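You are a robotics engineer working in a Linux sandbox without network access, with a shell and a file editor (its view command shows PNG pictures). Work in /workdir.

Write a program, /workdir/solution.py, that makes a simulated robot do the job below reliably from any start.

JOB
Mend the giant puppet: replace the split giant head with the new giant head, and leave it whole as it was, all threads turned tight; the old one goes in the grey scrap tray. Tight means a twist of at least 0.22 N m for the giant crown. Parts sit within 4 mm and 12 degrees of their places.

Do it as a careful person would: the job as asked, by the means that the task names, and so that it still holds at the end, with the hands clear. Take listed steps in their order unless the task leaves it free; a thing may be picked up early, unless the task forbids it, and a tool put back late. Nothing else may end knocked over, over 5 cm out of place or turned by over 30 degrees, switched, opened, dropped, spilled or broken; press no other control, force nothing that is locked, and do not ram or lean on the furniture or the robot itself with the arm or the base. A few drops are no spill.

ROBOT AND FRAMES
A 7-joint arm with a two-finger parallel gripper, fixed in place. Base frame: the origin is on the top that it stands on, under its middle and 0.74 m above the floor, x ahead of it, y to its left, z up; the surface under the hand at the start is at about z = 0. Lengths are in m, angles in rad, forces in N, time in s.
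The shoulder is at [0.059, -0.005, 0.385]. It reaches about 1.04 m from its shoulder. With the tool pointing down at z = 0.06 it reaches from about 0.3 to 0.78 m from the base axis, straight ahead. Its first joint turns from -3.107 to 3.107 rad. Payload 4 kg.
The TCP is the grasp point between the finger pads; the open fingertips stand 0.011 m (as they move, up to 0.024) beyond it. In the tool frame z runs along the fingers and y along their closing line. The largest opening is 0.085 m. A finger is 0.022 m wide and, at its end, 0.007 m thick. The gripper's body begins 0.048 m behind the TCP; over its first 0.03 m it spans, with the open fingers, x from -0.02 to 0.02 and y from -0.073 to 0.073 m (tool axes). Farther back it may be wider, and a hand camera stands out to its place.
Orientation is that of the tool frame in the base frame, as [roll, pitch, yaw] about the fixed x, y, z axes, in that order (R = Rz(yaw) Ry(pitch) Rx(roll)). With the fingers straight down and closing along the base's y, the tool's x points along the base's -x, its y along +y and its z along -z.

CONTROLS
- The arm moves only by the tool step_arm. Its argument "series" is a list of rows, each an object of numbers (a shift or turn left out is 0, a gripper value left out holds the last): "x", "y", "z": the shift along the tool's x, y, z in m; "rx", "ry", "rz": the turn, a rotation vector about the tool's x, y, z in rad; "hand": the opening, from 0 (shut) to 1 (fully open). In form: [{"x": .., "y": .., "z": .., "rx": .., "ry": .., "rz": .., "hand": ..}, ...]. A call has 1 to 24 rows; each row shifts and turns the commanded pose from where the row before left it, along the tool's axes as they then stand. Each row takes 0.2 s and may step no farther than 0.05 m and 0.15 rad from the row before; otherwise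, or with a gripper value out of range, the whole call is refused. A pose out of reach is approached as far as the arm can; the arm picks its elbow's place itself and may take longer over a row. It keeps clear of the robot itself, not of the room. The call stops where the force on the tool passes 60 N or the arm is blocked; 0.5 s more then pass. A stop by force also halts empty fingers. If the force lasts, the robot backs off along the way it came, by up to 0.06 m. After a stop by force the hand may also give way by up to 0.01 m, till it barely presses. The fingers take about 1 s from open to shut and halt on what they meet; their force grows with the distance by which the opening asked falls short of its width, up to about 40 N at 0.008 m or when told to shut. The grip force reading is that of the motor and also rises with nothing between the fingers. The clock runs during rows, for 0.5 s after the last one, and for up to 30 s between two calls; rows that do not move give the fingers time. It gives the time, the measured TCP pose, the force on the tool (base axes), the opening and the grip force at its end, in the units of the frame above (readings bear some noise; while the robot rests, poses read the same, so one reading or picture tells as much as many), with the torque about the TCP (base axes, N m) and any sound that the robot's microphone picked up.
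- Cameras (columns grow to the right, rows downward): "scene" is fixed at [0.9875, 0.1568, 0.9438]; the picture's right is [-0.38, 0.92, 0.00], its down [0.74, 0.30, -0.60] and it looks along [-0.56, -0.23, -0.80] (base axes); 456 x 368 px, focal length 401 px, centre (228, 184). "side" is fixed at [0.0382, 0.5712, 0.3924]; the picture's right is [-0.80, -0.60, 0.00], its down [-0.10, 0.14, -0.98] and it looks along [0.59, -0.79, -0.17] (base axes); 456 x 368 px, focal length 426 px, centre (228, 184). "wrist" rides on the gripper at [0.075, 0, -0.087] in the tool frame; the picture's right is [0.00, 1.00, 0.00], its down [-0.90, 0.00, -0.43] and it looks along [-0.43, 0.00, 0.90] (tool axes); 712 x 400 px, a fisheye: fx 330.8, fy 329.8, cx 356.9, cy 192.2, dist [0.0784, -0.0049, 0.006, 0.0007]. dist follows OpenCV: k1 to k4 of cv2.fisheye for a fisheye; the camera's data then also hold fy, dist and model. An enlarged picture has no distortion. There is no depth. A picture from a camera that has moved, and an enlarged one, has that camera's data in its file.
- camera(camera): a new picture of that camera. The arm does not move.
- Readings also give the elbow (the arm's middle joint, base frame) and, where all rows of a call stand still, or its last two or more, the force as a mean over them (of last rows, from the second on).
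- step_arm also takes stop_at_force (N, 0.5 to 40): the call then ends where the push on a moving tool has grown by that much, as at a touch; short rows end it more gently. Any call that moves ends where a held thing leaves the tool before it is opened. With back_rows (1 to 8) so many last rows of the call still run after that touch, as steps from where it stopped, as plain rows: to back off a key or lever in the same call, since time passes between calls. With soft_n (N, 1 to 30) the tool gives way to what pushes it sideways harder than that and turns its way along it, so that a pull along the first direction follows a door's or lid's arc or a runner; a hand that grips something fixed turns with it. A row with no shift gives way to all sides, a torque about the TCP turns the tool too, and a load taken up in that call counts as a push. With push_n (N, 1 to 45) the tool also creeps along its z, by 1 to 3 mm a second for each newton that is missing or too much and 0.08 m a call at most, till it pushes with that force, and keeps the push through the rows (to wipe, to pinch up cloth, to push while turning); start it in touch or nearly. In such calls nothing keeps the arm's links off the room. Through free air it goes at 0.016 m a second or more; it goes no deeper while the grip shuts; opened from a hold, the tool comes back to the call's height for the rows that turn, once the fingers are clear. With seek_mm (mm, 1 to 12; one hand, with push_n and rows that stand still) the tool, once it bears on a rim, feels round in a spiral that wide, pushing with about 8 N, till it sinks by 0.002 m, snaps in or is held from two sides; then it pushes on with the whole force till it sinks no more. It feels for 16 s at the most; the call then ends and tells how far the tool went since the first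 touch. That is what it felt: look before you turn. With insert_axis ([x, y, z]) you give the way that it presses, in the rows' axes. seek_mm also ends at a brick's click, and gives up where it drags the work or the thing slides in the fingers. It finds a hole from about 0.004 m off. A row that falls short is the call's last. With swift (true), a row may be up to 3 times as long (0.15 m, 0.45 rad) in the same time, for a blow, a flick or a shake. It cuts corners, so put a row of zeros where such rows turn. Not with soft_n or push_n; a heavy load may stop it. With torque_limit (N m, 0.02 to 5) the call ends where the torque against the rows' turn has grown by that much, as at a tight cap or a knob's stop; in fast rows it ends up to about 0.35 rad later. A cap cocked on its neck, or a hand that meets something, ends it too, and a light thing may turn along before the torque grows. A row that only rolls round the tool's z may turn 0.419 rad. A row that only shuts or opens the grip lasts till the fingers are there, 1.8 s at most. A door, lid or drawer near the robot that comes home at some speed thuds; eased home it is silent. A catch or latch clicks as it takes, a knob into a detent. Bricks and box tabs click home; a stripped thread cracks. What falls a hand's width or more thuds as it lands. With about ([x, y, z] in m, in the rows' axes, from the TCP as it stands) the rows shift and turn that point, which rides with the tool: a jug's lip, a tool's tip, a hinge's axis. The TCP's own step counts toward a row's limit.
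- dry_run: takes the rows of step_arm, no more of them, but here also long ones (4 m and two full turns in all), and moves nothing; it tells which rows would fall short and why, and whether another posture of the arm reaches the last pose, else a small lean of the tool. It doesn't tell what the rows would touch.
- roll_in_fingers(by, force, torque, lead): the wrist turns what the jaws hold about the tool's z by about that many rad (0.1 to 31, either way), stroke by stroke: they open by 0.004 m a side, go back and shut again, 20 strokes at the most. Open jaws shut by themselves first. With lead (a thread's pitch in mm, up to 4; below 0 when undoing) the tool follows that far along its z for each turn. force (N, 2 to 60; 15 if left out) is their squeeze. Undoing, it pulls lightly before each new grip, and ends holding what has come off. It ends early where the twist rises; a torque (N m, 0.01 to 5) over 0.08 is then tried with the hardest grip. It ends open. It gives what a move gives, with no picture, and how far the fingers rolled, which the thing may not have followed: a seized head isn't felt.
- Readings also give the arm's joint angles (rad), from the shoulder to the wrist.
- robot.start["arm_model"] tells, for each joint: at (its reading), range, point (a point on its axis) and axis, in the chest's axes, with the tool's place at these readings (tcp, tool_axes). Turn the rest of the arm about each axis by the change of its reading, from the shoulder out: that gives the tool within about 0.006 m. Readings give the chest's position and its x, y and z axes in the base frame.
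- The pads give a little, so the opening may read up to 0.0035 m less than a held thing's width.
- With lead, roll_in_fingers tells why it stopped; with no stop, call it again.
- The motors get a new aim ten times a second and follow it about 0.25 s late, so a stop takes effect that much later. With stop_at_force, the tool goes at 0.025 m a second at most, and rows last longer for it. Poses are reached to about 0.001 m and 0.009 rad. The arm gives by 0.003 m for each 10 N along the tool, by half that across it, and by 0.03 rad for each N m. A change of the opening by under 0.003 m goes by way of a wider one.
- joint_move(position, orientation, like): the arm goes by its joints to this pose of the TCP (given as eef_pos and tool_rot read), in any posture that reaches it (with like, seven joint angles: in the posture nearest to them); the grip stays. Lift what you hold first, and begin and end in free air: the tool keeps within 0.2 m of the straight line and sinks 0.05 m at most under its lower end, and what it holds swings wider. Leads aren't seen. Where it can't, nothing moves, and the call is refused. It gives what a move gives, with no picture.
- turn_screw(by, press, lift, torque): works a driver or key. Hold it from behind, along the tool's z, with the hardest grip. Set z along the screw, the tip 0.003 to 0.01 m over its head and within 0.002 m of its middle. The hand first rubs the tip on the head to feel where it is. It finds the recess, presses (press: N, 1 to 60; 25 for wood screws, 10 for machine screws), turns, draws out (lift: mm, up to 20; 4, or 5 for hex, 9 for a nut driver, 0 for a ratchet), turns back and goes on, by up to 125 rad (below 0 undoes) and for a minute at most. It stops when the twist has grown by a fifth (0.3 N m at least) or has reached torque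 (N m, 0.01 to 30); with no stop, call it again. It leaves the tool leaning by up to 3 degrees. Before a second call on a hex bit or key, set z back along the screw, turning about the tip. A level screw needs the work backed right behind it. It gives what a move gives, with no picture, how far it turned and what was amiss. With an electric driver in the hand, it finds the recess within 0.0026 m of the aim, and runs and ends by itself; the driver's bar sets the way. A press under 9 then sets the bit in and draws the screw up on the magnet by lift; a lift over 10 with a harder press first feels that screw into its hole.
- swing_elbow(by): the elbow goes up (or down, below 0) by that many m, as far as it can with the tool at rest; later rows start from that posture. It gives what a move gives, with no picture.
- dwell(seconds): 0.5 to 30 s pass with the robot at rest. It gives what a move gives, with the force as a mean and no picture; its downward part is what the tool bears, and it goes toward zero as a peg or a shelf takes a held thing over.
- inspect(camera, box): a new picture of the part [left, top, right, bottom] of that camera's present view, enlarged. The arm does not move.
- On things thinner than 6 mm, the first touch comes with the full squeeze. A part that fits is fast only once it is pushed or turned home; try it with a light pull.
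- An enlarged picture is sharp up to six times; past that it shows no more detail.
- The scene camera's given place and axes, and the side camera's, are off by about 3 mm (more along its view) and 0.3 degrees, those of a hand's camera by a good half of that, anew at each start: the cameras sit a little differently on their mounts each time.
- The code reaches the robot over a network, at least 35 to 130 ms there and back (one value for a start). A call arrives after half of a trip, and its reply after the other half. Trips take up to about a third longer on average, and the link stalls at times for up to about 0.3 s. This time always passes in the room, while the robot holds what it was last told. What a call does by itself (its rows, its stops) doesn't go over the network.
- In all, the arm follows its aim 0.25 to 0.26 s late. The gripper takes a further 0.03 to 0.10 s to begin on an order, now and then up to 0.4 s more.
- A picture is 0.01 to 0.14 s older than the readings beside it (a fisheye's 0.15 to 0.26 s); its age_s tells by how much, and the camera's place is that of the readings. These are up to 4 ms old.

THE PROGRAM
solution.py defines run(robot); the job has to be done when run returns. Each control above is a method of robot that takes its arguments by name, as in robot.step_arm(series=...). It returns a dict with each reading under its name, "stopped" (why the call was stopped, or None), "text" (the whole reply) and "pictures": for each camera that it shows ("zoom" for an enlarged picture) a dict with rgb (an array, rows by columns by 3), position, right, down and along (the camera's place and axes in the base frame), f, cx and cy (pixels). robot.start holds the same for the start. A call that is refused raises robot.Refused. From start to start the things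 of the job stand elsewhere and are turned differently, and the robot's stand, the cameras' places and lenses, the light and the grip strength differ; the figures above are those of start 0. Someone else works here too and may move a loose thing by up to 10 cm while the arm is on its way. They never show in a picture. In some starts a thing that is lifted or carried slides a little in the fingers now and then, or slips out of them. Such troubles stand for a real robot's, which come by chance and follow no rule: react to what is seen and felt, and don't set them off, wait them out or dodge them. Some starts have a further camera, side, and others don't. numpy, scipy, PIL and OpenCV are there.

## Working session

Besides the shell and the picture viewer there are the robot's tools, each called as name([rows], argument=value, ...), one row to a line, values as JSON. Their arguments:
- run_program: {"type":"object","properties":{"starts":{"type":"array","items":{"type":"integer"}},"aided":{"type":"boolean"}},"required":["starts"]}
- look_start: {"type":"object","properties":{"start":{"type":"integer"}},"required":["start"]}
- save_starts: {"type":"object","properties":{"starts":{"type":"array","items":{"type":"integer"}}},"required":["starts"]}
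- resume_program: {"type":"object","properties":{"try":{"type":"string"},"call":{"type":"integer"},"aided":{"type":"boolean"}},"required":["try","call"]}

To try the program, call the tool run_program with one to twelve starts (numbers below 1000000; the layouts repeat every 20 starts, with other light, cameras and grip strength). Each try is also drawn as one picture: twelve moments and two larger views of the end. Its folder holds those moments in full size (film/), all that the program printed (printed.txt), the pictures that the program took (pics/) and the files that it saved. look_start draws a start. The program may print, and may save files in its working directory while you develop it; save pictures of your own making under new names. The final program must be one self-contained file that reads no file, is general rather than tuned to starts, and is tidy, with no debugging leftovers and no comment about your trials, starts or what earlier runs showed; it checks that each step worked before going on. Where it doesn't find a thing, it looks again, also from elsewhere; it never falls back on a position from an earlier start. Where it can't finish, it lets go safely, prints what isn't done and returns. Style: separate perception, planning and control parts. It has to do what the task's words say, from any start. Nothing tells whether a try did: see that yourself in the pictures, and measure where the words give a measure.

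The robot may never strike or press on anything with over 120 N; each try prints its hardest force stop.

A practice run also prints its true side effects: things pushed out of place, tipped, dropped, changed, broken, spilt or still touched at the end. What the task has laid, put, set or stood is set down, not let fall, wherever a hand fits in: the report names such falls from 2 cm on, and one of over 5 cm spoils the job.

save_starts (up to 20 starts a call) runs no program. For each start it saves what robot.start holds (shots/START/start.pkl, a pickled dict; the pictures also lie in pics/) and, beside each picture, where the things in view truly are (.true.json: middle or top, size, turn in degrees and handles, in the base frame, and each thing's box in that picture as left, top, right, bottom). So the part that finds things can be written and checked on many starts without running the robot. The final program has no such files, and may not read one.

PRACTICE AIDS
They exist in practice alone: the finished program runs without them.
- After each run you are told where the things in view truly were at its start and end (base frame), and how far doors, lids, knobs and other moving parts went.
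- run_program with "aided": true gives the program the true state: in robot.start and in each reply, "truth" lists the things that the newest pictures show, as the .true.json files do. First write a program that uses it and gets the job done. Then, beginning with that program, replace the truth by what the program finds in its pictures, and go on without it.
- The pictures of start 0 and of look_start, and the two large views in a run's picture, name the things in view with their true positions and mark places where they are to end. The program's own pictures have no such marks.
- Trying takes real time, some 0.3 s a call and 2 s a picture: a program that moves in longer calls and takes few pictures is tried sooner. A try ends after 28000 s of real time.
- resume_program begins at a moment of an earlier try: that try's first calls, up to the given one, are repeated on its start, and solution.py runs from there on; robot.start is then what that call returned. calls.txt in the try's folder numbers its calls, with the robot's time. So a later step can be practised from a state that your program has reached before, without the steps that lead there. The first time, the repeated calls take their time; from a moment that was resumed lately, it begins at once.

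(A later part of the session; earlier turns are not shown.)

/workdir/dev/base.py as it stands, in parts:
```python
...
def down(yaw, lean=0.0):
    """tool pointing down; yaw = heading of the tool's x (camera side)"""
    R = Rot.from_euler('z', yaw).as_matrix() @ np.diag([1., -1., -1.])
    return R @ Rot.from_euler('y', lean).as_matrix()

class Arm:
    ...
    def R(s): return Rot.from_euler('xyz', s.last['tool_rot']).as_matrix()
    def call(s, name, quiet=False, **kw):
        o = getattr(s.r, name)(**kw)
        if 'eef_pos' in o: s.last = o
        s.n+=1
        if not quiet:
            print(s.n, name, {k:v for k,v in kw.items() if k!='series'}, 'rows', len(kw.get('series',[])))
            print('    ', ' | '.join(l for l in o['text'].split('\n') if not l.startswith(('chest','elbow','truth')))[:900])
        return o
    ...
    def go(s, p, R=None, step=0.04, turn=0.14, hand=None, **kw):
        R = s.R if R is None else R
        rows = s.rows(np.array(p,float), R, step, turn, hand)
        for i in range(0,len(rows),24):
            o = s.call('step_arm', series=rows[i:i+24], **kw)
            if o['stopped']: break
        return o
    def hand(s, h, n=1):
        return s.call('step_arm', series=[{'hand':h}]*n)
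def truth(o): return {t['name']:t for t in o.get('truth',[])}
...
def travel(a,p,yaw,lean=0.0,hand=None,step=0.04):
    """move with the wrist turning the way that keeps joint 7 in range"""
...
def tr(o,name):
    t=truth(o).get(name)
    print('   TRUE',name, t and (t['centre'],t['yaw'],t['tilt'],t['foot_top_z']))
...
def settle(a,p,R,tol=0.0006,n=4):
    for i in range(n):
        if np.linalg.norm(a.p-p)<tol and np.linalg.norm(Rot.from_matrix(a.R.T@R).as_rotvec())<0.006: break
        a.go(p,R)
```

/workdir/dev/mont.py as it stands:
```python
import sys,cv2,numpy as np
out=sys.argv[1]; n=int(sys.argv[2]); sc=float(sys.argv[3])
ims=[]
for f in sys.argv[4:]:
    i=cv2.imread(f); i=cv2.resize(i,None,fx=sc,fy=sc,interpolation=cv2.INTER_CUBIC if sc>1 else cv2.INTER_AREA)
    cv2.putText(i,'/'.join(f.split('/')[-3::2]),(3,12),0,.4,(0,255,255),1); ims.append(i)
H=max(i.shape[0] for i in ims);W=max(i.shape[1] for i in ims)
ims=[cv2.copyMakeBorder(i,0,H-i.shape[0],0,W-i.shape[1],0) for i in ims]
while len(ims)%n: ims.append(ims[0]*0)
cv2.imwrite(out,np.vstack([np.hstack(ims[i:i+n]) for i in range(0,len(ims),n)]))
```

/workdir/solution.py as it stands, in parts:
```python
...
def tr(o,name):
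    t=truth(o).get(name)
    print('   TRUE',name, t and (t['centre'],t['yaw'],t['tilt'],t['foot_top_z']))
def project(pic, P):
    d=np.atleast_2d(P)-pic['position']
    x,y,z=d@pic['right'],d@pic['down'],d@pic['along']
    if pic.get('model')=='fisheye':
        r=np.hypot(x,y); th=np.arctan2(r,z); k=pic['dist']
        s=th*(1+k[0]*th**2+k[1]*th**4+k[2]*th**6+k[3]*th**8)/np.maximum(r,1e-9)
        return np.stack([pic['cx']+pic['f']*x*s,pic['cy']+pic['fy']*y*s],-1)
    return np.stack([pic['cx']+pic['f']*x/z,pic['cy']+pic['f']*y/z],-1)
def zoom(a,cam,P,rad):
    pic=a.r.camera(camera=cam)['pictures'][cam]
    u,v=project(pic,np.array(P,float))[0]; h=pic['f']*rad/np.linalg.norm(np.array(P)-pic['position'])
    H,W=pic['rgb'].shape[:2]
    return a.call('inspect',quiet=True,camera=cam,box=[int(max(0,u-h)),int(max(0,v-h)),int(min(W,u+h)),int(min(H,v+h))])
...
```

View /workdir/dev/m.png

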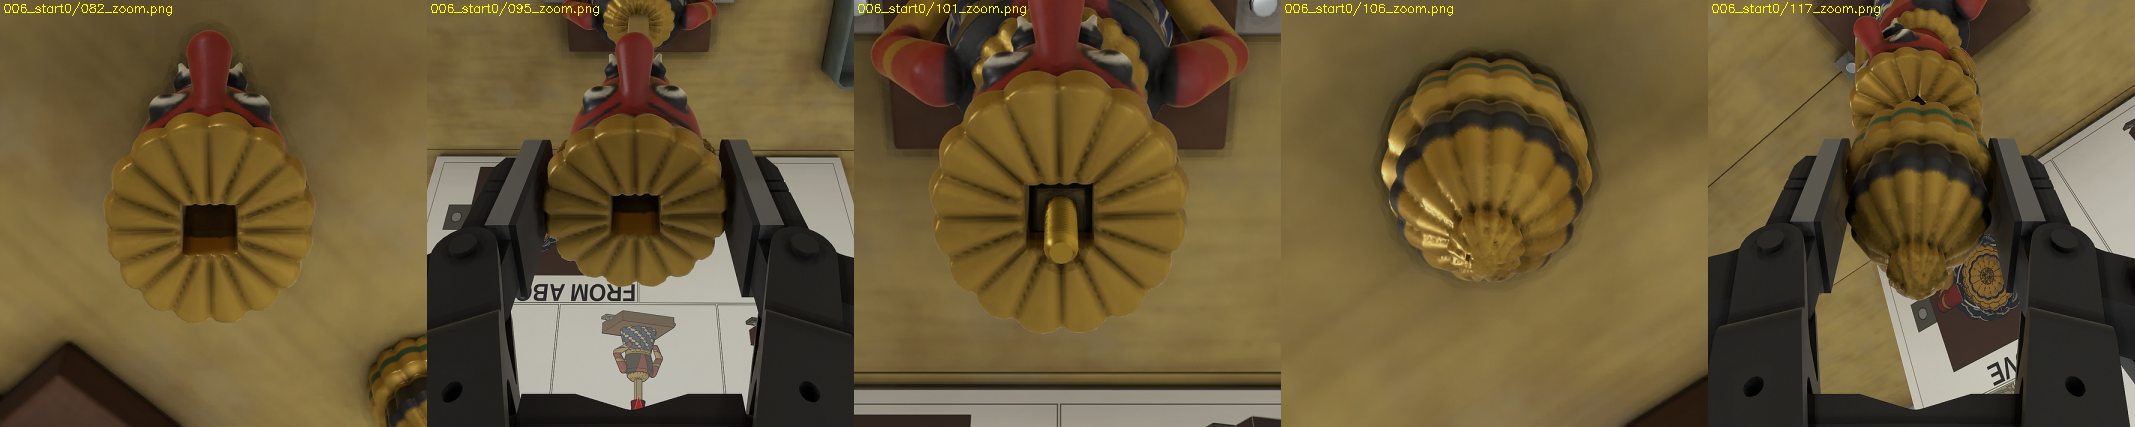

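```bash
cd /workdir; cat dev/base.py > solution.py; cat >> solution.py <<'E'
def run(robot):
    a = Arm(robot)
    for i in range(4):
        o=a.call('roll_in_fingers',by=31,lead=1.0,force=30,torque=0.3)
        o2=a.call('camera',quiet=True, camera='side')
        tr(o2,'giant crown')
        if 'stopped:' in o['text']: break
    a.hand(0)
    for i in range(10):
        o=a.call('step_arm',quiet=True,series=[{'rz':0.01}])
        print(o['tool_rot'],o['ft_torque'],o['wrist_force']); tr(o,'giant crown')
E
```

```text
(no output)
```

resume_program(try="runs/006_start0", call=102, aided=true)

```text
start 0: the program ran to its end; ended at 253 s after 13 calls; force stops 0; side effects: none; picture: runs/007_start0/film.png
truly, at the start (base frame, m): new giant head middle [0.43, 0.019, 0.036], turned -143.0 degrees; giant crown middle [0.493, -0.147, 0.208], turned 171.0 degrees; split giant head middle [0.494, -0.143, 0.148], turned 171.0 degrees; grey scrap tray top [0.744, -0.198, 0.004], turned 171.0 degrees
truly, at the end (base frame, m): new giant head middle [0.493, -0.143, 0.148], turned 171.0 degrees; giant crown middle [0.56, -0.019, 0.024], turned -14.0 degrees; split giant head middle [0.742, -0.192, 0.04], turned 171.0 degrees; grey scrap tray top [0.744, -0.198, 0.004], turned 171.0 degrees; giant leaflet middle [0.45, -0.412, 0.133], turned 171.0 degrees; grey scrap tray middle [0.744, -0.198, 0.018], turned 171.0 degrees; blue paint tin middle [0.347, 0.202, 0.025], turned 175.0 degrees
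1 roll_in_fingers {'by': 31, 'lead': 1.0, 'force': 30, 'torque': 0.3} rows 0
     clock: 244.8 | eef_pos: [0.4929, -0.1479, 0.2615] | tool_rot: [-3.14, -0.002, 0.689] | wrist_force: [0.0, -0.5, 0.6] | mean force: [0.04, 0.07, -0.07] | ft_torque: [0.01, -0.01, 0.0] | width: 0.0 | gripper_force: 26.4 | joint angles: [-0.237, 0.501, 0.14, 1.695, -0.086, 0.955, 1.101] | fingers rolled: 0.0 | strokes: 0 | stopped: the jaws are shut, and hold nothing
   TRUE giant crown ([0.56, -0.019, 0.024], -14.0, 0, [0.0, 0.048])
3 step_arm {} rows 1
     clock: 245.7 | eef_pos: [0.4929, -0.1479, 0.2615] | tool_rot: [-3.14, -0.002, 0.689] | wrist_force: [-0.2, -0.2, 0.4] | mean force: [-0.34, 0.03, -0.23] | ft_torque: [0.0, -0.02, -0.05] | width: 0.0 | gripper_force: 26.4 | joint angles: [-0.237, 0.501, 0.14, 1.695, -0.086, 0.955, 1.101] | joints allow a turn about the tool's z of: [5.061, -2.967]
[-3.14, -0.002, 0.68] [0.02, -0.03, 0.01] [-0.3, -0.8, 0.1]
   TRUE giant crown ([0.56, -0.019, 0.024], -14.0, 0, [0.0, 0.048])
[-3.14, -0.001, 0.672] [-0.01, 0.02, -0.03] [-0.2, -0.4, 0.1]
   TRUE giant crown ([0.56, -0.019, 0.024], -14.0, 0, [0.0, 0.048])
[-3.14, -0.002, 0.663] [-0.04, 0.0, 0.02] [-0.1, 0.2, 0.0]
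   TRUE giant crown ([0.56, -0.019, 0.024], -14.0, 0, [0.0, 0.048])
[-3.14, -0.002, 0.649] [-0.02, 0.0, 0.02] [-0.7, -0.3, 0.5]
   TRUE giant crown ([0.56, -0.019, 0.024], -14.0, 0, [0.0, 0.048])
[-3.14, -0.002, 0.641] [0.03, -0.01, -0.01] [0.3, -0.3, 0.1]
   TRUE giant crown ([0.56, -0.019, 0.024], -14.0, 0, [0.0, 0.048])
[-3.138, -0.002, 0.632] [-0.02, -0.02, -0.02] [-0.2, -0.4, 0.1]
   TRUE giant crown ([0.56, -0.019, 0.024], -14.0, 0, [0.0, 0.048])
[-3.138, -0.002, 0.623] [-0.02, 0.02, -0.01] [1.7, -0.5, -0.1]
   TRUE giant crown ([0.56, -0.019, 0.024], -14.0, 0, [0.0, 0.048])
[-3.138, -0.002, 0.607] [-0.01, -0.03, 0.02] [-0.2, -0.5, 0.6]
   TRUE giant crown ([0.56, -0.019, 0.024], -14.0, 0, [0.0, 0.048])
[-3.138, -0.002, 0.598] [0.0, -0.01, -0.02] [-0.9, 0.2, 0.1]
   TRUE giant crown ([0.56, -0.019, 0.024], -14.0, 0, [0.0, 0.048])
[-3.138, -0.002, 0.591] [0.01, 0.0, 0.01] [-0.8, -0.4, -0.7]
   TRUE giant crown ([0.56, -0.019, 0.024], -14.0, 0, [0.0, 0.048])
```

```bash
cd /workdir; d=$(ls -d runs/* | tail -1); head -9 $d/printed.txt
```

```text
1 roll_in_fingers {'by': 31, 'lead': 1.0, 'force': 30, 'torque': 0.3} rows 0
     clock: 244.8 | eef_pos: [0.4929, -0.1479, 0.2615] | tool_rot: [-3.14, -0.002, 0.689] | wrist_force: [0.0, -0.5, 0.6] | mean force: [0.04, 0.07, -0.07] | ft_torque: [0.01, -0.01, 0.0] | width: 0.0 | gripper_force: 26.4 | joint angles: [-0.237, 0.501, 0.14, 1.695, -0.086, 0.955, 1.101] | fingers rolled: 0.0 | strokes: 0 | stopped: the jaws are shut, and hold nothing
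   TRUE giant crown ([0.56, -0.019, 0.024], -14.0, 0, [0.0, 0.048])
3 step_arm {} rows 1
     clock: 245.7 | eef_pos: [0.4929, -0.1479, 0.2615] | tool_rot: [-3.14, -0.002, 0.689] | wrist_force: [-0.2, -0.2, 0.4] | mean force: [-0.34, 0.03, -0.23] | ft_torque: [0.0, -0.02, -0.05] | width: 0.0 | gripper_force: 26.4 | joint angles: [-0.237, 0.501, 0.14, 1.695, -0.086, 0.955, 1.101] | joints allow a turn about the tool's z of: [5.061, -2.967]
[-3.14, -0.002, 0.68] [0.02, -0.03, 0.01] [-0.3, -0.8, 0.1]
   TRUE giant crown ([0.56, -0.019, 0.024], -14.0, 0, [0.0, 0.048])
[-3.14, -0.001, 0.672] [-0.01, 0.02, -0.03] [-0.2, -0.4, 0.1]
   TRUE giant crown ([0.56, -0.019, 0.024], -14.0, 0, [0.0, 0.048])
```

```bash
cd /workdir; paste runs/006_start0/calls.txt runs/007_start0/calls.txt | sed -n '62,104p' | awk '{printf "%s:%s/%s %s; ", $1,$2,$6,$4}'; ls runs/007_start0/pics | grep zoom.png | tail; python3 dev/mont.py dev/m.png 5 0.5 $(ls runs/007_start0/pics/*zoom.png | tail -5)
```

```text
62:195.9/195.9 camera; 63:195.9/195.9 inspect; 64:197.8/197.8 step_arm; 65:199.7/199.7 swing_elbow; 66:201.0/201.0 step_arm; 67:202.2/202.2 step_arm; 68:202.2/202.2 camera; 69:202.3/202.3 inspect; 70:203.9/203.9 step_arm; 71:204.6/204.6 step_arm; 72:205.4/205.3 step_arm; 73:206.1/206.1 step_arm; 74:208.0/207.7 step_arm; 75:210.7/210.4 step_arm; 76:213.1/212.8 step_arm; 77:213.8/213.5 step_arm; 78:214.6/214.3 step_arm; 79:214.6/214.3 camera; 80:214.7/214.3 inspect; 81:218.3/217.5 step_arm; 82:223.1/218.9 step_arm; 83:224.5/220.7 step_arm; 84:225.6/221.6 step_arm; 85:225.6/221.7 camera; 86:225.7/221.7 inspect; 87:227.5/223.5 step_arm; 88:229.8/225.8 step_arm; 89:229.9/225.9 camera; 90:229.9/225.9 inspect; 91:231.7/227.7 step_arm; 92:233.8/229.5 step_arm; 93:236.5/232.2 step_arm; 94:238.7/234.4 step_arm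; 95:239.4/235.1 step_arm; 96:240.2/235.9 step_arm; 97:240.9/236.6 step_arm; 98:241.7/237.4 step_arm; 99:241.8/237.4 camera; 100:241.8/237.5 inspect; 101:245.1/241.2 step_arm; 102:246.7/242.8 step_arm; 103:244.8/ roll_in_fingers; 104:244.9/ camera; ls: cannot access 'runs/007_start0/pics/*zoom.png': No such file or directory
Traceback (most recent call last):
  File "/workdir/dev/mont.py", line 7, in <module>
    H=max(i.shape[0] for i in ims);W=max(i.shape[1] for i in ims)
ValueError: max() iterable argument is empty
```

View /workdir/runs/007_start0/film.png

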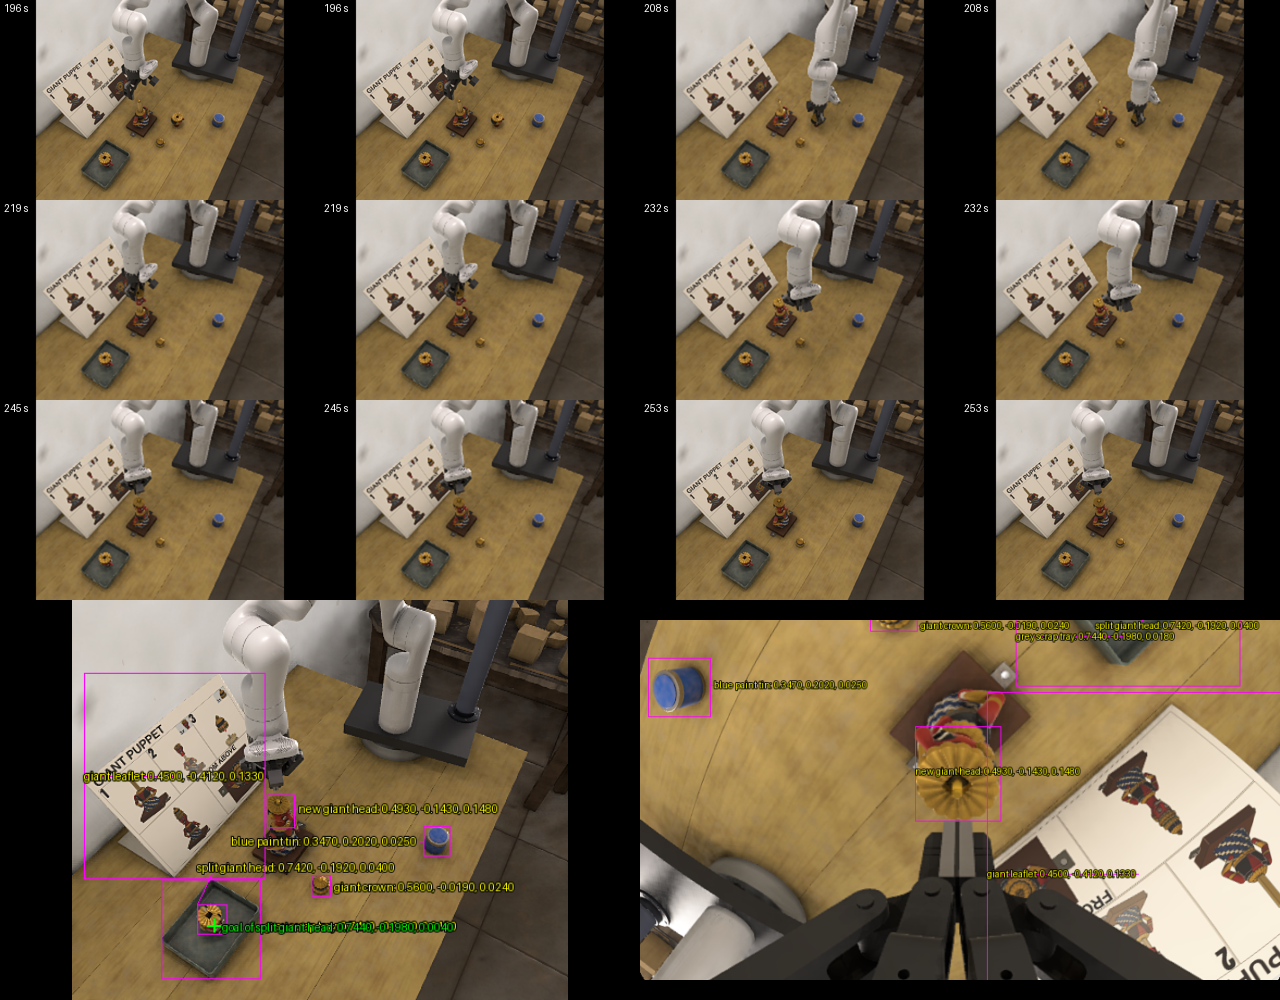

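```bash
cd /workdir; cat dev/base.py > solution.py; cat >> solution.py <<'E'
def run(robot):
    a = Arm(robot)
    c=np.array([0.493,-0.147,0])
    y=np.radians(-9)
    travel(a,[c[0],c[1],0.40],y)
    a.call('swing_elbow',quiet=True,by=0.3)
    # dead reckoning
    a.call('step_arm',quiet=True,series=[{}]*3)
    p=a.p.copy(); R=a.R.copy()
    rng=np.random.default_rng(0)
    p0=p.copy()
    for i in range(14):
        tgt=p0+rng.uniform(-1,1,3)*[.1,.1,.08] if i%2==0 else p0
        n=int(np.ceil(np.linalg.norm(tgt-p)/0.04)); d=R.T@(tgt-p)/n
        a.call('step_arm',quiet=True,series=[dict(x=d[0],y=d[1],z=d[2])]*n); p=tgt
        e=np.round((a.p-p)*1000,1); r=np.round(Rot.from_matrix(R.T@a.R).as_rotvec()*1000)
        a.call('step_arm',quiet=True,series=[{}]*3)
        print(i,e,r,np.round((a.p-p)*1000,1),np.round(Rot.from_matrix(R.T@a.R).as_rotvec()*1000))
    a.go(c+[0,0,0.26],down(y),step=0.02)
    a.go(c+[0,0,0.209],down(y),step=0.01)
    settle(a,c+[0,0,0.209],down(y),n=1)
    a.hand(0)
    def tq():
        t=np.mean([a.call('step_arm',quiet=True,series=[{}])['ft_torque'][2] for _ in range(3)])
        return round(float(t),3)
    for d,n in ((-0.02,10),(-0.1,2),(0.03,36)):
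        for i in range(n):
            o=a.call('step_arm',quiet=True,series=[{'rz':d}])
            print(d,o['tool_rot'][2],o['ft_torque'][2],tq(),o['wrist_force'],truth(o)['giant crown']['yaw'] if 'giant crown' in truth(o) else None,o['stopped'],o['text'].split('\n')[-1] if 'sound' in o['text'] or 'hear' in o['text'] else '')
E
```

```text
(no output)
```

run_program(starts=[0], aided=true)

```text
start 0: the program ran to its end; ended at 198 s after 227 calls; force stops 0; side effects: giant crown is still touched; picture: runs/008_start0/film.png
truly, at the start (base frame, m): new giant head middle [0.43, 0.019, 0.036], turned -143.0 degrees; giant crown middle [0.493, -0.147, 0.208], turned 171.0 degrees; split giant head middle [0.494, -0.143, 0.148], turned 171.0 degrees; grey scrap tray top [0.744, -0.198, 0.004], turned 171.0 degrees
truly, at the end (base frame, m): new giant head middle [0.43, 0.019, 0.036], turned -143.0 degrees; giant crown middle [0.493, -0.147, 0.208], turned 155.0 degrees; split giant head middle [0.494, -0.143, 0.148], turned 170.0 degrees; grey scrap tray top [0.744, -0.198, 0.004], turned 171.0 degrees; giant leaflet middle [0.45, -0.412, 0.133], turned 171.0 degrees; grey scrap tray middle [0.744, -0.198, 0.018], turned 171.0 degrees; blue paint tin middle [0.347, 0.202, 0.025], turned 175.0 degrees
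-0.14 -0.12 [-2.1, 1.7, 0.9] 172.0 None 
-0.02 -0.126 0.09 0.003 [-1.4, 3.6, 1.4] 173.0 None 
-0.02 -0.104 -0.16 -0.11 [-0.5, 1.1, -0.5] 174.0 None 
-0.02 -0.08 -0.16 0.07 [-1.3, 0.9, 1.4] 175.0 None 
-0.02 -0.065 -0.11 0.037 [-1.3, 2.8, -0.6] 176.0 None 
-0.02 -0.04 -0.14 -0.063 [-1.2, 3.0, 0.6] 177.0 None 
-0.02 -0.025 -0.09 -0.023 [-0.1, 4.5, -0.2] 178.0 None 
-0.02 -0.005 -0.12 -0.063 [-1.1, 2.6, -0.4] 180.0 None 
-0.02 0.012 -0.1 -0.04 [-0.6, 3.0, 0.2] -179.0 None 
-0.02 0.04 -0.11 -0.057 [-1.4, 2.6, 0.6] -178.0 None 
-0.1 0.135 -0.07 -0.057 [-0.9, 3.0, 0.4] -173.0 None 
-0.1 0.239 -0.03 -0.027 [-2.0, 1.7, 1.6] -167.0 None 
0.03 0.215 0.04 0.0 [-1.3, 1.9, 2.2] -168.0 None 
0.03 0.185 0.07 0.017 [0.2, 3.9, 0.9] -170.0 None 
0.03 0.156 0.06 0.043 [-0.4, 3.8, -0.2] -171.0 None 
0.03 0.12 0.06 0.023 [0.4, 1.4, 0.6] -174.0 None 
0.03 0.094 0.06 0.033 [-2.4, 1.3, 0.9] -175.0 None 
0.03 0.065 0.11 0.03 [-2.4, 2.9, 1.4] -177.0 None 
0.03 0.037 0.09 0.027 [-1.5, 2.7, 1.0] -178.0 None 
0.03 0.009 0.07 0.027 [-2.2, 2.5, 0.3] -180.0 None 
0.03 -0.024 0.11 0.06 [-0.6, 3.1, -0.6] 178.0 None 
0.03 -0.056 0.1 0.067 [-1.3, 3.0, 0.0] 176.0 None 
0.03 -0.082 0.09 0.017 [-1.5, 2.7, 1.0] 175.0 None 
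0.03 -0.112 0.13 0.123 [-2.8, 2.4, 2.3] 173.0 None 
0.03 -0.145 0.2 0.173 [-2.6, 5.3, 0.5] 171.0 None 
0.03 -0.173 0.14 0.1 [0.2, 4.0, 0.5] 170.0 None 
0.03 -0.204 0.3 -0.203 [-1.1, 3.9, -0.4] 168.0 None 
0.03 -0.232 0.26 0.027 [-1.2, 4.0, 0.0] 167.0 None 
0.03 -0.258 0.34 -0.167 [-2.3, 3.6, 0.9] 165.0 None 
0.03 -0.286 0.03 0.0 [-1.3, 2.8, 0.4] 164.0 None 
0.03 -0.314 0.38 0.07 [-1.1, 2.9, -0.8] 163.0 None 
0.03 -0.356 0.08 -0.01 [0.6, -0.1, -0.2] 163.0 None 
0.03 -0.377 0.39 -0.093 [0.0, -0.8, 0.5] 163.0 None 
0.03 -0.41 0.33 -0.177 [-0.1, -0.4, 0.2] 163.0 None 
0.03 -0.44 0.2 -0.18 [-1.4, -0.1, 0.8] 163.0 None 
0.03 -0.468 0.36 0.207 [-0.1, 0.2, -0.1] 163.0 None 
0.03 -0.494 0.23 0.057 [-0.5, 2.1, 0.3] 163.0 None 
0.03 -0.525 0.4 0.033 [1.0, 0.2, 0.2] 162.0 None 
0.03 -0.555 0.47 0.073 [-0.7, 1.9, -0.1] 161.0 None 
0.03 -0.582 0.22 0.057 [-1.2, 0.9, -0.1] 160.0 None 
0.03 -0.621 0.36 0.123 [0.2, -1.1, -0.1] 158.0 None 
0.03 -0.644 0.62 0.52 [-0.7, -0.3, -0.8] 157.0 None 
0.03 -0.68 0.33 0.487 [-0.5, -0.2, 0.1] 156.0 None 
0.03 -0.7 0.69 0.443 [-1.5, -0.9, 0.7] 156.0 None 
0.03 -0.74 0.08 0.203 [-0.9, 2.2, -0.1] 155.0 None 
0.03 -0.761 0.59 0.27 [0.0, 2.7, -0.3] 155.0 None 
0.03 -0.794 0.57 0.117 [1.1, 2.9, -0.4] 155.0 None 
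0.03 -0.822 0.52 0.19 [1.6, 3.2, 0.0] 155.0 None
```

```bash
cd /workdir; d=$(ls -d runs/* | tail -1); grep -v 'clock\|step_arm' $d/printed.txt | head -36
```

```text
0 [-1.6 -1.   0.3] [-5. -3. -2.] [-1.6 -0.7  1.2] [-7.  1. -2.]
1 [-1.5  0.1 -0.2] [-9.  3. -2.] [-1.3  0.   0.7] [-7.  1. -2.]
2 [-2.1 -1.7 -0.8] [-7.  3. -2.] [-1.8 -2.  -1. ] [-7.  1. -2.]
3 [ 1.5 -0.7  0.5] [-7. -1. -2.] [ 1.1 -0.7  1. ] [-7.  1. -2.]
4 [0.4 0.3 0.6] [-9.  1. -2.] [0.4 0.  1.4] [-7.  1. -2.]
5 [-0.5  1.1  1.9] [-5.  3. -2.] [-0.4  1.4  1.8] [-7.  1. -2.]
6 [ 0.3 -1.7  0.6] [-9. -1. -2.] [-0.  -1.6  0.3] [-7.  1. -2.]
7 [-0.3  0.5  1.8] [-5.  3. -2.] [0.1 0.8 1.5] [-7.  1. -2.]
8 [-0.3 -0.8  0.6] [-5. -1. -2.] [-0.3 -0.4  1.1] [-7.  1. -2.]
9 [-1.3  0.   1.8] [-9.  3. -4.] [-1.  -0.7  1.2] [-7.  1. -2.]
10 [-1.8  0.8  0.3] [-9.  3. -2.] [-1.7  0.6  0.2] [-7.  1. -2.]
11 [ 0.6  1.5 -0.2] [-7.  1. -2.] [ 0.8  1.8 -1.4] [-7.  1. -2.]
12 [-0.8 -0.1  0.3] [-5.  1. -2.] [-0.8 -0.2  0.6] [-7.  1. -2.]
13 [ 0.1 -0.5  0.5] [-7.  1. -2.] [ 0.1 -0.6  0.4] [-7.  1. -2.]
-0.02 -0.143 -0.14 -0.12 [-2.1, 1.7, 0.9] 172.0 None 
-0.02 -0.126 0.09 0.003 [-1.4, 3.6, 1.4] 173.0 None 
-0.02 -0.104 -0.16 -0.11 [-0.5, 1.1, -0.5] 174.0 None 
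-0.02 -0.08 -0.16 0.07 [-1.3, 0.9, 1.4] 175.0 None 
-0.02 -0.065 -0.11 0.037 [-1.3, 2.8, -0.6] 176.0 None 
-0.02 -0.04 -0.14 -0.063 [-1.2, 3.0, 0.6] 177.0 None 
-0.02 -0.025 -0.09 -0.023 [-0.1, 4.5, -0.2] 178.0 None 
-0.02 -0.005 -0.12 -0.063 [-1.1, 2.6, -0.4] 180.0 None 
-0.02 0.012 -0.1 -0.04 [-0.6, 3.0, 0.2] -179.0 None 
-0.02 0.04 -0.11 -0.057 [-1.4, 2.6, 0.6] -178.0 None 
-0.1 0.135 -0.07 -0.057 [-0.9, 3.0, 0.4] -173.0 None 
-0.1 0.239 -0.03 -0.027 [-2.0, 1.7, 1.6] -167.0 None 
0.03 0.215 0.04 0.0 [-1.3, 1.9, 2.2] -168.0 None 
0.03 0.185 0.07 0.017 [0.2, 3.9, 0.9] -170.0 None 
0.03 0.156 0.06 0.043 [-0.4, 3.8, -0.2] -171.0 None 
0.03 0.12 0.06 0.023 [0.4, 1.4, 0.6] -174.0 None 
0.03 0.094 0.06 0.033 [-2.4, 1.3, 0.9] -175.0 None 
0.03 0.065 0.11 0.03 [-2.4, 2.9, 1.4] -177.0 None 
0.03 0.037 0.09 0.027 [-1.5, 2.7, 1.0] -178.0 None 
0.03 0.009 0.07 0.027 [-2.2, 2.5, 0.3] -180.0 None 
0.03 -0.024 0.11 0.06 [-0.6, 3.1, -0.6] 178.0 None 
0.03 -0.056 0.1 0.067 [-1.3, 3.0, 0.0] 176.0 None 
```

```bash
cd /workdir; cat > dev/aided.py <<'E'
import numpy as np, cv2, pickle
from scipy.spatial.transform import Rotation as Rot
UP=np.array([0,0,1.])
def wrap(a): return (a+np.pi)%(2*np.pi)-np.pi
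def unit(a): return np.array([np.cos(a),np.sin(a),0.])
def hand_axes(yaw, lean=0.0):
    return Rot.from_euler('z', yaw).as_matrix() @ np.diag([1., -1., -1.]) @ Rot.from_euler('y', lean).as_matrix()
def yaw_of(R): return np.arctan2(R[0,1],-R[1,1])
def project(pic, P):
    d=np.atleast_2d(P)-pic['position']
    x,y,z=d@pic['right'],d@pic['down'],d@pic['along']
    if pic.get('model')=='fisheye':
        r=np.hypot(x,y); th=np.arctan2(r,z); k=pic['dist']
        s=th*(1+k[0]*th**2+k[1]*th**4+k[2]*th**6+k[3]*th**8)/np.maximum(r,1e-9)
        return np.stack([pic['cx']+pic['f']*x*s,pic['cy']+pic['fy']*y*s],-1)
    return np.stack([pic['cx']+pic['f']*x/z,pic['cy']+pic['f']*y/z],-1)
class Arm:
    def __init__(s, robot):
        s.r=robot; s.last=robot.start; s.T={}; s.data=[]; s.note(robot.start)
        s.shoulder=np.array(robot.start['chest position'])+robot.start['arm_model']['point'][1]
        s.aim=s.p; s.aimR=s.R; s.n=0
    def note(s,o):
        for t in o.get('truth',[]):
            k=t['name']+(' top' if 'top' in t else '')
            if k in s.T and 'centre' in t and np.linalg.norm(np.subtract(t['centre'],s.T[k]['centre']))>0.015 and k!=getattr(s,'held',None):
                print('  !! MOVED',k,s.T[k]['centre'],s.T[k]['yaw'],'->',t['centre'],t['yaw'],t['tilt'])
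            s.T[k]=t
    @property
    def p(s): return np.array(s.last['eef_pos'])
    @property
    def R(s): return Rot.from_euler('xyz', s.last['tool_rot']).as_matrix()
    def call(s,name,**kw):
        o=getattr(s.r,name)(**kw); s.n+=1; s.note(o)
        if 'eef_pos' in o:
            s.last=o
            extra=[l for l in o['text'].split('\n') if not l.startswith(('chest','elbow','clock','eef_pos','tool_rot','wrist_f','ft_t','width','gripper_f','joint','mean f','truth'))]
            if extra or name!='step_arm': print(' ',s.n,name,o['eef_pos'],o['joint angles'],o['width'],' | '.join(extra)[:200])
        return o
    def sync(s): s.aim,s.aimR=s.p,s.R
    def heading(s,p): return np.arctan2(p[1]-s.shoulder[1],p[0]-s.shoulder[0])
    def reach(s,p,R): return np.linalg.norm(p-0.3095*R[:,2]-s.shoulder)
    def follow(s,poses,hand=None,**kw):
        for i in range(0,len(poses),24):
            rows=[]
            for p,R in poses[i:i+24]:
                v=list(s.aimR.T@(p-s.aim))+list(Rot.from_matrix(s.aimR.T@R).as_rotvec())
                rows.append(dict(zip(['x','y','z','rx','ry','rz'],map(float,v))))
                if hand is not None: rows[-1]['hand']=hand
                s.aim,s.aimR=np.array(p),R
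            o=s.call('step_arm',series=rows,**kw)
            if o['stopped'] or 'out of reach' in o['text'] or 'soft_n' in kw or 'push_n' in kw:
                s.sync()
                if o['stopped']: return o
            else:
                s.aim=s.aim+0.3*(s.p-s.aim)
                s.aimR=s.aimR@Rot.from_rotvec(0.3*Rot.from_matrix(s.aimR.T@s.R).as_rotvec()).as_matrix()
        return o
    def line(s,p,R=None,step=0.02,**kw):
        R=s.aimR if R is None else R
        rv=Rot.from_matrix(s.aimR.T@R).as_rotvec()
        n=max(1,int(np.ceil(max(np.linalg.norm(p-s.aim)/step,np.linalg.norm(rv)/0.12))))
        return s.follow([(s.aim+(p-s.aim)*i/n,s.aimR@Rot.from_rotvec(rv*i/n).as_matrix()) for i in range(1,n+1)],**kw)
    def travel(s,p,R,step=0.03,**kw):
        h0,h1=s.heading(s.aim),s.heading(p); dh=wrap(h1-h0)
        r0,r1=[np.hypot(*(q-s.shoulder)[:2]) for q in (s.aim,p)]
        y0,y1=yaw_of(s.aimR),yaw_of(R)
        dy=wrap(y1-h1)-wrap(y0-h0)+dh
        t0,t1=[Rot.from_matrix(hand_axes(y).T@M).as_rotvec() for y,M in ((y0,s.aimR),(y1,R))]
        L=np.linalg.norm([max(r0,r1)*dh,r1-r0,p[2]-s.aim[2]])
        n=max(1,int(np.ceil(max(L/step,(abs(dy)+np.linalg.norm(t1-t0))/0.13))))
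        poses=[]
        for t in np.arange(1,n+1)/n:
            q=s.shoulder+(r0+(r1-r0)*t)*unit(h0+dh*t); q[2]=s.aim[2]+(p[2]-s.aim[2])*t
            poses.append((q,hand_axes(y0+dy*t)@Rot.from_rotvec(t0+(t1-t0)*t).as_matrix()))
        return s.follow(poses,**kw)
    def settle(s,p,R):
        for i in range(4):
            if np.linalg.norm(s.p-p)<0.0007: break
            s.line(p,R)
    def hand(s,h): return s.call('step_arm',series=[{'hand':h}])
    def rest(s): return s.call('step_arm',series=[{}])
    def snap(s,tag,P=None,rad=0.05,cam='wrist'):
        pic=s.call('camera',camera=cam)['pictures'][cam]; z=None
        if P is not None:
            u,v=project(pic,np.array(P,float))[0]; h=pic['f']*rad/np.linalg.norm(np.array(P)-pic['position'])
            H,W=pic['rgb'].shape[:2]
            box=[int(max(0,u-h)),int(max(0,v-h)),int(min(W,u+h)),int(min(H,v+h))]
            if box[2]-box[0]>10 and box[3]-box[1]>10: z=s.call('inspect',camera=cam,box=box)['pictures']['zoom']
        s.data.append(dict(tag=tag,pic=pic,zoom=z,p=s.p,R=s.R,width=s.last['width'],truth=dict(s.T)))
    def pose(s,name):
        t=s.T[name]; y=np.radians(t['yaw']-90); c=np.array(t['centre'])
        if 'head' in name: c=c-0.0042*unit(y)
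        c[2]=t['foot_top_z'][0]
        return c,y
    def inhand(s,name,tag):
        t=s.T[name]; print(tag,name,'in hand',np.round(1000*s.R.T@(np.array(t['centre'])-s.p),1),'yaw',round(np.degrees(wrap(np.radians(t['yaw'])-yaw_of(s.R)))),'tilt',t['tilt'],'w',s.last['width'],'z',s.p[2])
SAFE=0.29
def run(robot):
    a=Arm(robot)
    try: job(a,robot)
    finally: pickle.dump(a.data,open('data.pkl','wb'))
def lift(a,z=SAFE,**kw): return a.line(np.r_[a.aim[:2],z],**kw)
def lost(a,name):
    if a.last['width']<0.035:
        a.held=None
        a.call('dwell',seconds=2); a.snap('lost'); a.snap('lost',cam='scene'); print('!! LOST',name,a.T[name]); return True
def job(a,robot):
    sc=robot.start['pictures']['scene']
    look=sc['position']-sc['along']*(sc['position'][2]-0.05)/sc['along'][2]
    h=a.heading(look); p=a.shoulder+0.50*unit(h); p[2]=0.48; R=hand_axes(h,0.42)
    print('look',look.round(2),np.degrees(h).round())
    a.call('joint_move',position=list(p),orientation=list(Rot.from_matrix(R).as_euler('xyz')),like=[h,0.1,0,1.5,0,1.1,0]); a.sync()
    a.snap('survey'); a.snap('scene',cam='scene')
    c,_=a.pose('giant crown'); c[2]=0; _,face=a.pose('split giant head'); h=a.heading(c)
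    for dy,tag in ((-1.2,'crownA'),(0,'crownB'),(1.2,'crownC')):
        a.travel(c+0.33*UP if dy<0 else c+0.275*UP,hand_axes(h+dy))
        if dy<0: a.snap('puppet',c+0.1*UP,0.13); a.line(c+0.275*UP)
        a.rest(); a.snap(tag,c+0.205*UP,0.045)
    R=hand_axes(h); a.travel(c+0.275*UP,R)
    a.line(c+0.209*UP,step=0.01); a.settle(c+0.209*UP,R); a.hand(0); a.held='giant crown'
    a.snap('crown_home',a.p,0.045)
    for i in range(5):
        o=a.call('roll_in_fingers',by=-31,lead=-1.0,force=30)
        if 'come off' in o['text']: break
    a.sync(); a.rest(); a.inhand('giant crown','off')
    lift(a,0.25,step=0.005,stop_at_force=10); a.snap('crown_held',a.p,0.045); a.inhand('giant crown','lifted')
    if lost(a,'giant crown'): return
    # park
    obst=[(c,0.16),(a.pose('new giant head')[0],0.14),(np.array(a.T['grey scrap tray top']['top']),0.19)]
    if 'blue paint tin' in a.T: obst.append((np.array(a.T['blue paint tin']['centre']),0.12))
    best=None
    for r in np.arange(0.16,0.3,0.02):
        for an in np.radians(np.arange(-90,91,10)):
            q=c+r*unit(face+an)
            if all(np.hypot(*(q-o)[:2])>=d-1e-6 for o,d in obst) and 0.32<np.hypot(*(q-a.shoulder)[:2])<0.62:
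                k=r+0.01*abs(an)
                if best is None or k<best[0]: best=(k,q)
    park=best[1]; R=hand_axes(a.heading(park))
    a.travel(park+0.25*UP,R); a.snap('park'); a.inhand('giant crown','over park')
    if lost(a,'giant crown'): return
    a.line(park+0.04*UP); a.inhand('giant crown','low'); a.line(park+0.012*UP,step=0.002,stop_at_force=4)
    if lost(a,'giant crown'): return
    a.hand(1); lift(a,0.10); a.rest(); a.snap('crown_table',park+0.02*UP,0.045); a.held=None
    lift(a,0.26)
    # old head
    a.travel(c+0.235*UP,hand_axes(face)); a.rest(); a.snap('old_top',c+0.17*UP,0.05)
    R=hand_axes(face,0.35); a.line(c+0.235*UP,R); a.line(c+0.172*UP,step=0.01); a.settle(c+0.172*UP,R); a.hand(0); a.held='split giant head'
    a.snap('old_home',a.p,0.05); a.inhand('split giant head','home')
    lift(a,0.275,step=0.005,stop_at_force=15,soft_n=3); a.snap('old_held',a.p,0.05); a.inhand('split giant head','lifted')
    if lost(a,'split giant head'): return
    for i in range(3):
        t=np.array(a.T['grey scrap tray top']['top']); R=hand_axes(a.heading(t),0.35)
        a.travel(t+0.22*UP,R); a.snap('tray'); a.inhand('split giant head','over tray')
        if lost(a,'split giant head'): return
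        if np.linalg.norm(t-a.T['grey scrap tray top']['top'])<0.01: break
    a.line(t+0.08*UP); a.snap('tray_low'); a.line(t+0.04*UP,step=0.002,stop_at_force=4)
    if lost(a,'split giant head'): return
    a.hand(0.85); lift(a,0.14); a.hand(1); a.snap('old_tray',t+0.06*UP,0.06); a.held=None; lift(a,0.26)
    # new head
    for i in range(3):
        n,nose=a.pose('new giant head'); h=a.heading(n)
        a.travel(n+0.26*UP,hand_axes(h)); a.snap('new_far',n+0.05*UP,0.1)
        n,nose=a.pose('new giant head')
        flip=abs(wrap(nose-h))>np.pi/2; yaw=nose+np.pi*flip
        lean=next(l for l in (0,.1,-.1,.2,-.2,.3,-.3,.4,-.4) if min(a.reach(n+z*UP,hand_axes(yaw,l)) for z in (.06,.09))>0.255)
        R=hand_axes(yaw,lean); a.travel(n+0.22*UP,R); a.line(n+0.125*UP); a.rest(); a.snap('new_near',n+0.06*UP,0.05)
        if np.linalg.norm(n-a.pose('new giant head')[0])<0.004: break
        lift(a,0.26)
    a.line(n+0.06*UP,step=0.01); a.settle(n+0.06*UP,R); a.hand(0); a.held='new giant head'; a.snap('new_grip',a.p,0.05); a.inhand('new giant head','grip lean %s flip %s'%(lean,flip))
    lift(a,0.275); a.inhand('new giant head','lifted')
    if lost(a,'new giant head'): return
    R=hand_axes(face+np.pi*flip,lean); a.travel(c+0.275*UP,R); a.rest(); a.snap('new_held',a.p,0.05); a.inhand('new giant head','over post')
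    if lost(a,'new giant head'): return
    a.line(c+0.247*UP,step=0.004,stop_at_force=5); a.settle(c+0.247*UP,R)
    for i in range(4):
        a.line(c+0.165*UP,step=0.003,stop_at_force=8,soft_n=2); a.inhand('new giant head','insert'); print(a.last['wrist_force'],a.last['ft_torque'])
        if a.p[2]<0.178: break
    a.hand(1); a.line(c+0.235*UP); a.line(c+0.235*UP,hand_axes(face+np.pi*flip)); a.rest(); a.snap('new_home',c+0.17*UP,0.05); a.held=None
    lift(a,0.26)
    for i in range(3):
        k,_=a.pose('giant crown'); R=hand_axes(a.heading(k)); a.travel(k+0.26*UP,R); a.snap('crown_far',k+0.02*UP,0.1)
        a.line(k+0.09*UP); a.rest(); a.snap('crown_near',k+0.02*UP,0.045)
        if np.linalg.norm(k-a.pose('giant crown')[0])<0.004: break
        lift(a,0.26)
    a.line(k+0.024*UP,step=0.01); a.settle(k+0.024*UP,R); a.hand(0); a.held='giant crown'; a.inhand('giant crown','grip')
    lift(a,0.245); a.inhand('giant crown','lifted')
    if lost(a,'giant crown'): return
    R=hand_axes(a.heading(c)); a.travel(c+0.245*UP,R); a.line(c+0.228*UP,step=0.005); a.settle(c+0.228*UP,R); a.snap('crown_held2',a.p,0.045); a.inhand('giant crown','over stud')
    if lost(a,'giant crown'): return
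    a.line(c+0.2*UP,step=0.002,stop_at_force=3); a.inhand('giant crown','on stud')
    a.call('step_arm',series=[{}]*4,push_n=4); a.inhand('giant crown','pushed')
    for i in range(4):
        o=a.call('roll_in_fingers',by=31,lead=1.0,force=30,torque=0.35); a.sync(); a.rest(); print(a.T['giant crown'])
        if 'stopped:' in o['text']: break
    a.hand(1); lift(a,0.275); a.snap('done',c+0.205*UP,0.045); print(a.T['giant crown'],a.T['new giant head'])
E
cp dev/aided.py solution.py
```

```text
(no output)
```

run_program(starts=[0,5], aided=true)

```text
start 0: the program crashed; ended at 188 s after 44 calls; force stops 0; side effects: none; picture: runs/009_start0/film.png
truly, at the start (base frame, m): new giant head middle [0.43, 0.019, 0.036], turned -143.0 degrees; giant crown middle [0.493, -0.147, 0.208], turned 171.0 degrees; split giant head middle [0.494, -0.143, 0.148], turned 171.0 degrees; grey scrap tray top [0.744, -0.198, 0.004], turned 171.0 degrees
truly, at the end (base frame, m): new giant head middle [0.43, 0.019, 0.036], turned -143.0 degrees; giant crown middle [0.594, -0.02, 0.024], turned -128.0 degrees; split giant head middle [0.494, -0.143, 0.148], turned 171.0 degrees; grey scrap tray top [0.744, -0.198, 0.004], turned 171.0 degrees; grey scrap tray middle [0.744, -0.198, 0.018], turned 171.0 degrees; blue paint tin middle [0.347, 0.202, 0.025], turned 175.0 degrees; giant leaflet middle [0.45, -0.412, 0.133], turned 171.0 degrees
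.05] -17.0
  1 joint_move [0.5363, -0.1534, 0.4796] [-0.363, 0.154, -0.054, 1.539, 0.005, 1.035, 0.003] 0.0854 
  27 roll_in_fingers [0.4935, -0.1465, 0.2119] [-0.941, 0.843, -1.033, 1.728, 0.812, 1.063, 2.974] 0.0634 fingers rolled: -13.107 | strokes: 6
  28 roll_in_fingers [0.4927, -0.1472, 0.219] [-0.948, 0.848, -1.07, 1.721, 0.834, 1.103, 2.944] 0.0428 fingers rolled: -12.566 | strokes: 5 | stopped: it has come off its thread and is still held
off giant crown in hand [-0.4  0.   1.9] yaw 11 tilt 1 w 0.0428 z 0.2189
lifted giant crown in hand [-0.1  0.1  2.1] yaw 11 tilt 1 w 0.0428 z 0.2511
  33 step_arm [0.5129, -0.1288, 0.25] [-0.859, 1.524, -2.051, 1.637, 1.489, 2.051, 3.061] 0.0428 out of reach, approached as far as the arm can: row 5 (row 5: joint 6, 7 at its end (1 is at the shoulder); short by 0.006 m and 0.105 rad)
over park giant crown in hand [-0.6  0.5  2. ] yaw 10 tilt 0 w 0.0428 z 0.25
low giant crown in hand [-1.2 -0.3  1.9] yaw 10 tilt 0 w 0.0428 z 0.0399
  36 step_arm [0.5932, -0.0204, 0.0264] [-0.635, 1.688, -1.539, 1.499, 1.689, 1.538, 3.0] 0.0428 stopped in row 10: the force on the tool changed by as much as was asked; the commanded pose now lies on the row's line, as far along as the tool got
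  43 step_arm [0.5923, -0.0223, 0.259] [-0.545, 1.503, -2.04, 1.388, 1.592, 2.049, 3.058] 0.0849 out of reach, approached as far as the arm can: row 1 (row 1: joint 6, 7 at its end (1 is at the shoulder); short by 0.004 m and 0.087 rad)
Traceback (most recent call last):
  File "solution.py", line 100, in run
    try: job(a,robot)
         ~~~^^^^^^^^^
  File "solution.py", line 146, in job
    a.travel(c+0.235*UP,hand_axes(face)); a.rest(); a.snap('old_top',c+0.17*UP,0.05)
    ~~~~~~~~^^^^^^^^^^^^^^^^^^^^^^^^^^^^
  File "solution.py", line 75, in travel
    return s.follow(poses,**kw)
           ~~~~~~~~^^^^^^^^^^^^
  File "solution.py", line 50, in follow
    o=s.call('step_arm',series=rows,**kw)
  File "solution.py", line 33, in call
    o=getattr(s.r,name)(**kw); s.n+=1; s.note(o)
Refused: row 1 steps farther than a row can; nothing moved

start 5: the program crashed; ended at 180 s after 41 calls; force stops 0; side effects: none; picture: runs/009_start5/film.png
truly, at the start (base frame, m): new giant head middle [0.564, -0.124, 0.036], turned 160.0 degrees; giant crown middle [0.493, -0.288, 0.208], turned 171.0 degrees; split giant head middle [0.494, -0.284, 0.148], turned 171.0 degrees; grey scrap tray top [0.745, -0.338, 0.004], turned -176.0 degrees
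truly, at the end (base frame, m): new giant head middle [0.564, -0.124, 0.036], turned 160.0 degrees; giant crown middle [0.41, -0.15, 0.024], turned -133.0 degrees; split giant head middle [0.494, -0.284, 0.148], turned 171.0 degrees; grey scrap tray top [0.745, -0.338, 0.004], turned -176.0 degrees; blue paint tin middle [0.347, 0.06, 0.025], turned 175.0 degrees; giant leaflet middle [0.45, -0.553, 0.133], turned 171.0 degrees; grey scrap tray middle [0.745, -0.338, 0.018], turned -176.0 degrees
 0.05] -28.0
  1 joint_move [0.5066, -0.2335, 0.48] [-0.457, 0.157, 0.031, 1.534, -0.003, 1.031, 0.002] 0.085 
  24 roll_in_fingers [0.4925, -0.2878, 0.2124] [-1.038, 0.853, -0.827, 1.504, 0.686, 1.086, 2.941] 0.0641 fingers rolled: -12.915 | strokes: 5
  25 roll_in_fingers [0.4931, -0.2878, 0.2196] [-1.065, 0.86, -0.873, 1.497, 0.698, 1.11, 2.936] 0.0433 fingers rolled: -12.566 | strokes: 5 | stopped: it has come off its thread and is still held
off giant crown in hand [ 0.2 -0.3  2.5] yaw 25 tilt 0 w 0.0433 z 0.2195
lifted giant crown in hand [0.1 0.1 2.2] yaw 25 tilt 0 w 0.0433 z 0.2502
  30 step_arm [0.4773, -0.2557, 0.2491] [-1.121, 1.525, -2.044, 1.571, 1.517, 2.037, 3.06] 0.0433 out of reach, approached as far as the arm can: row 6 (row 6: joint 6, 7 at its end (1 is at the shoulder); short by 0.005 m and 0.087 rad)
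over park giant crown in hand [-0.9  0.4  2.1] yaw 25 tilt 0 w 0.0433 z 0.2491
low giant crown in hand [-0.5 -0.3  2.6] yaw 25 tilt 0 w 0.0433 z 0.0406
  33 step_arm [0.4096, -0.1499, 0.0266] [-1.19, 1.726, -1.503, 2.053, 1.738, 1.574, 2.669] 0.0433 stopped in row 9: the force on the tool changed by as much as was asked; the commanded pose now lies on the row's line, as far along as the tool got
  40 step_arm [0.4195, -0.1614, 0.2568] [-1.079, 1.513, -2.105, 1.885, 1.326, 2.049, 3.056] 0.085 out of reach, approached as far as the arm can: row 4 (row 4: joint 6, 7 at its end (1 is at the shoulder); short by 0.004 m and 0.105 rad)
Traceback (most recent call last):
  File "solution.py", line 100, in run
    try: job(a,robot)
         ~~~^^^^^^^^^
  File "solution.py", line 146, in job
    a.travel(c+0.235*UP,hand_axes(face)); a.rest(); a.snap('old_top',c+0.17*UP,0.05)
    ~~~~~~~~^^^^^^^^^^^^^^^^^^^^^^^^^^^^
  File "solution.py", line 75, in travel
    return s.follow(poses,**kw)
           ~~~~~~~~^^^^^^^^^^^^
  File "solution.py", line 50, in follow
    o=s.call('step_arm',series=rows,**kw)
  File "solution.py", line 33, in call
    o=getattr(s.r,name)(**kw); s.n+=1; s.note(o)
Refused: row 1 steps farther than a row can; nothing moved
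```

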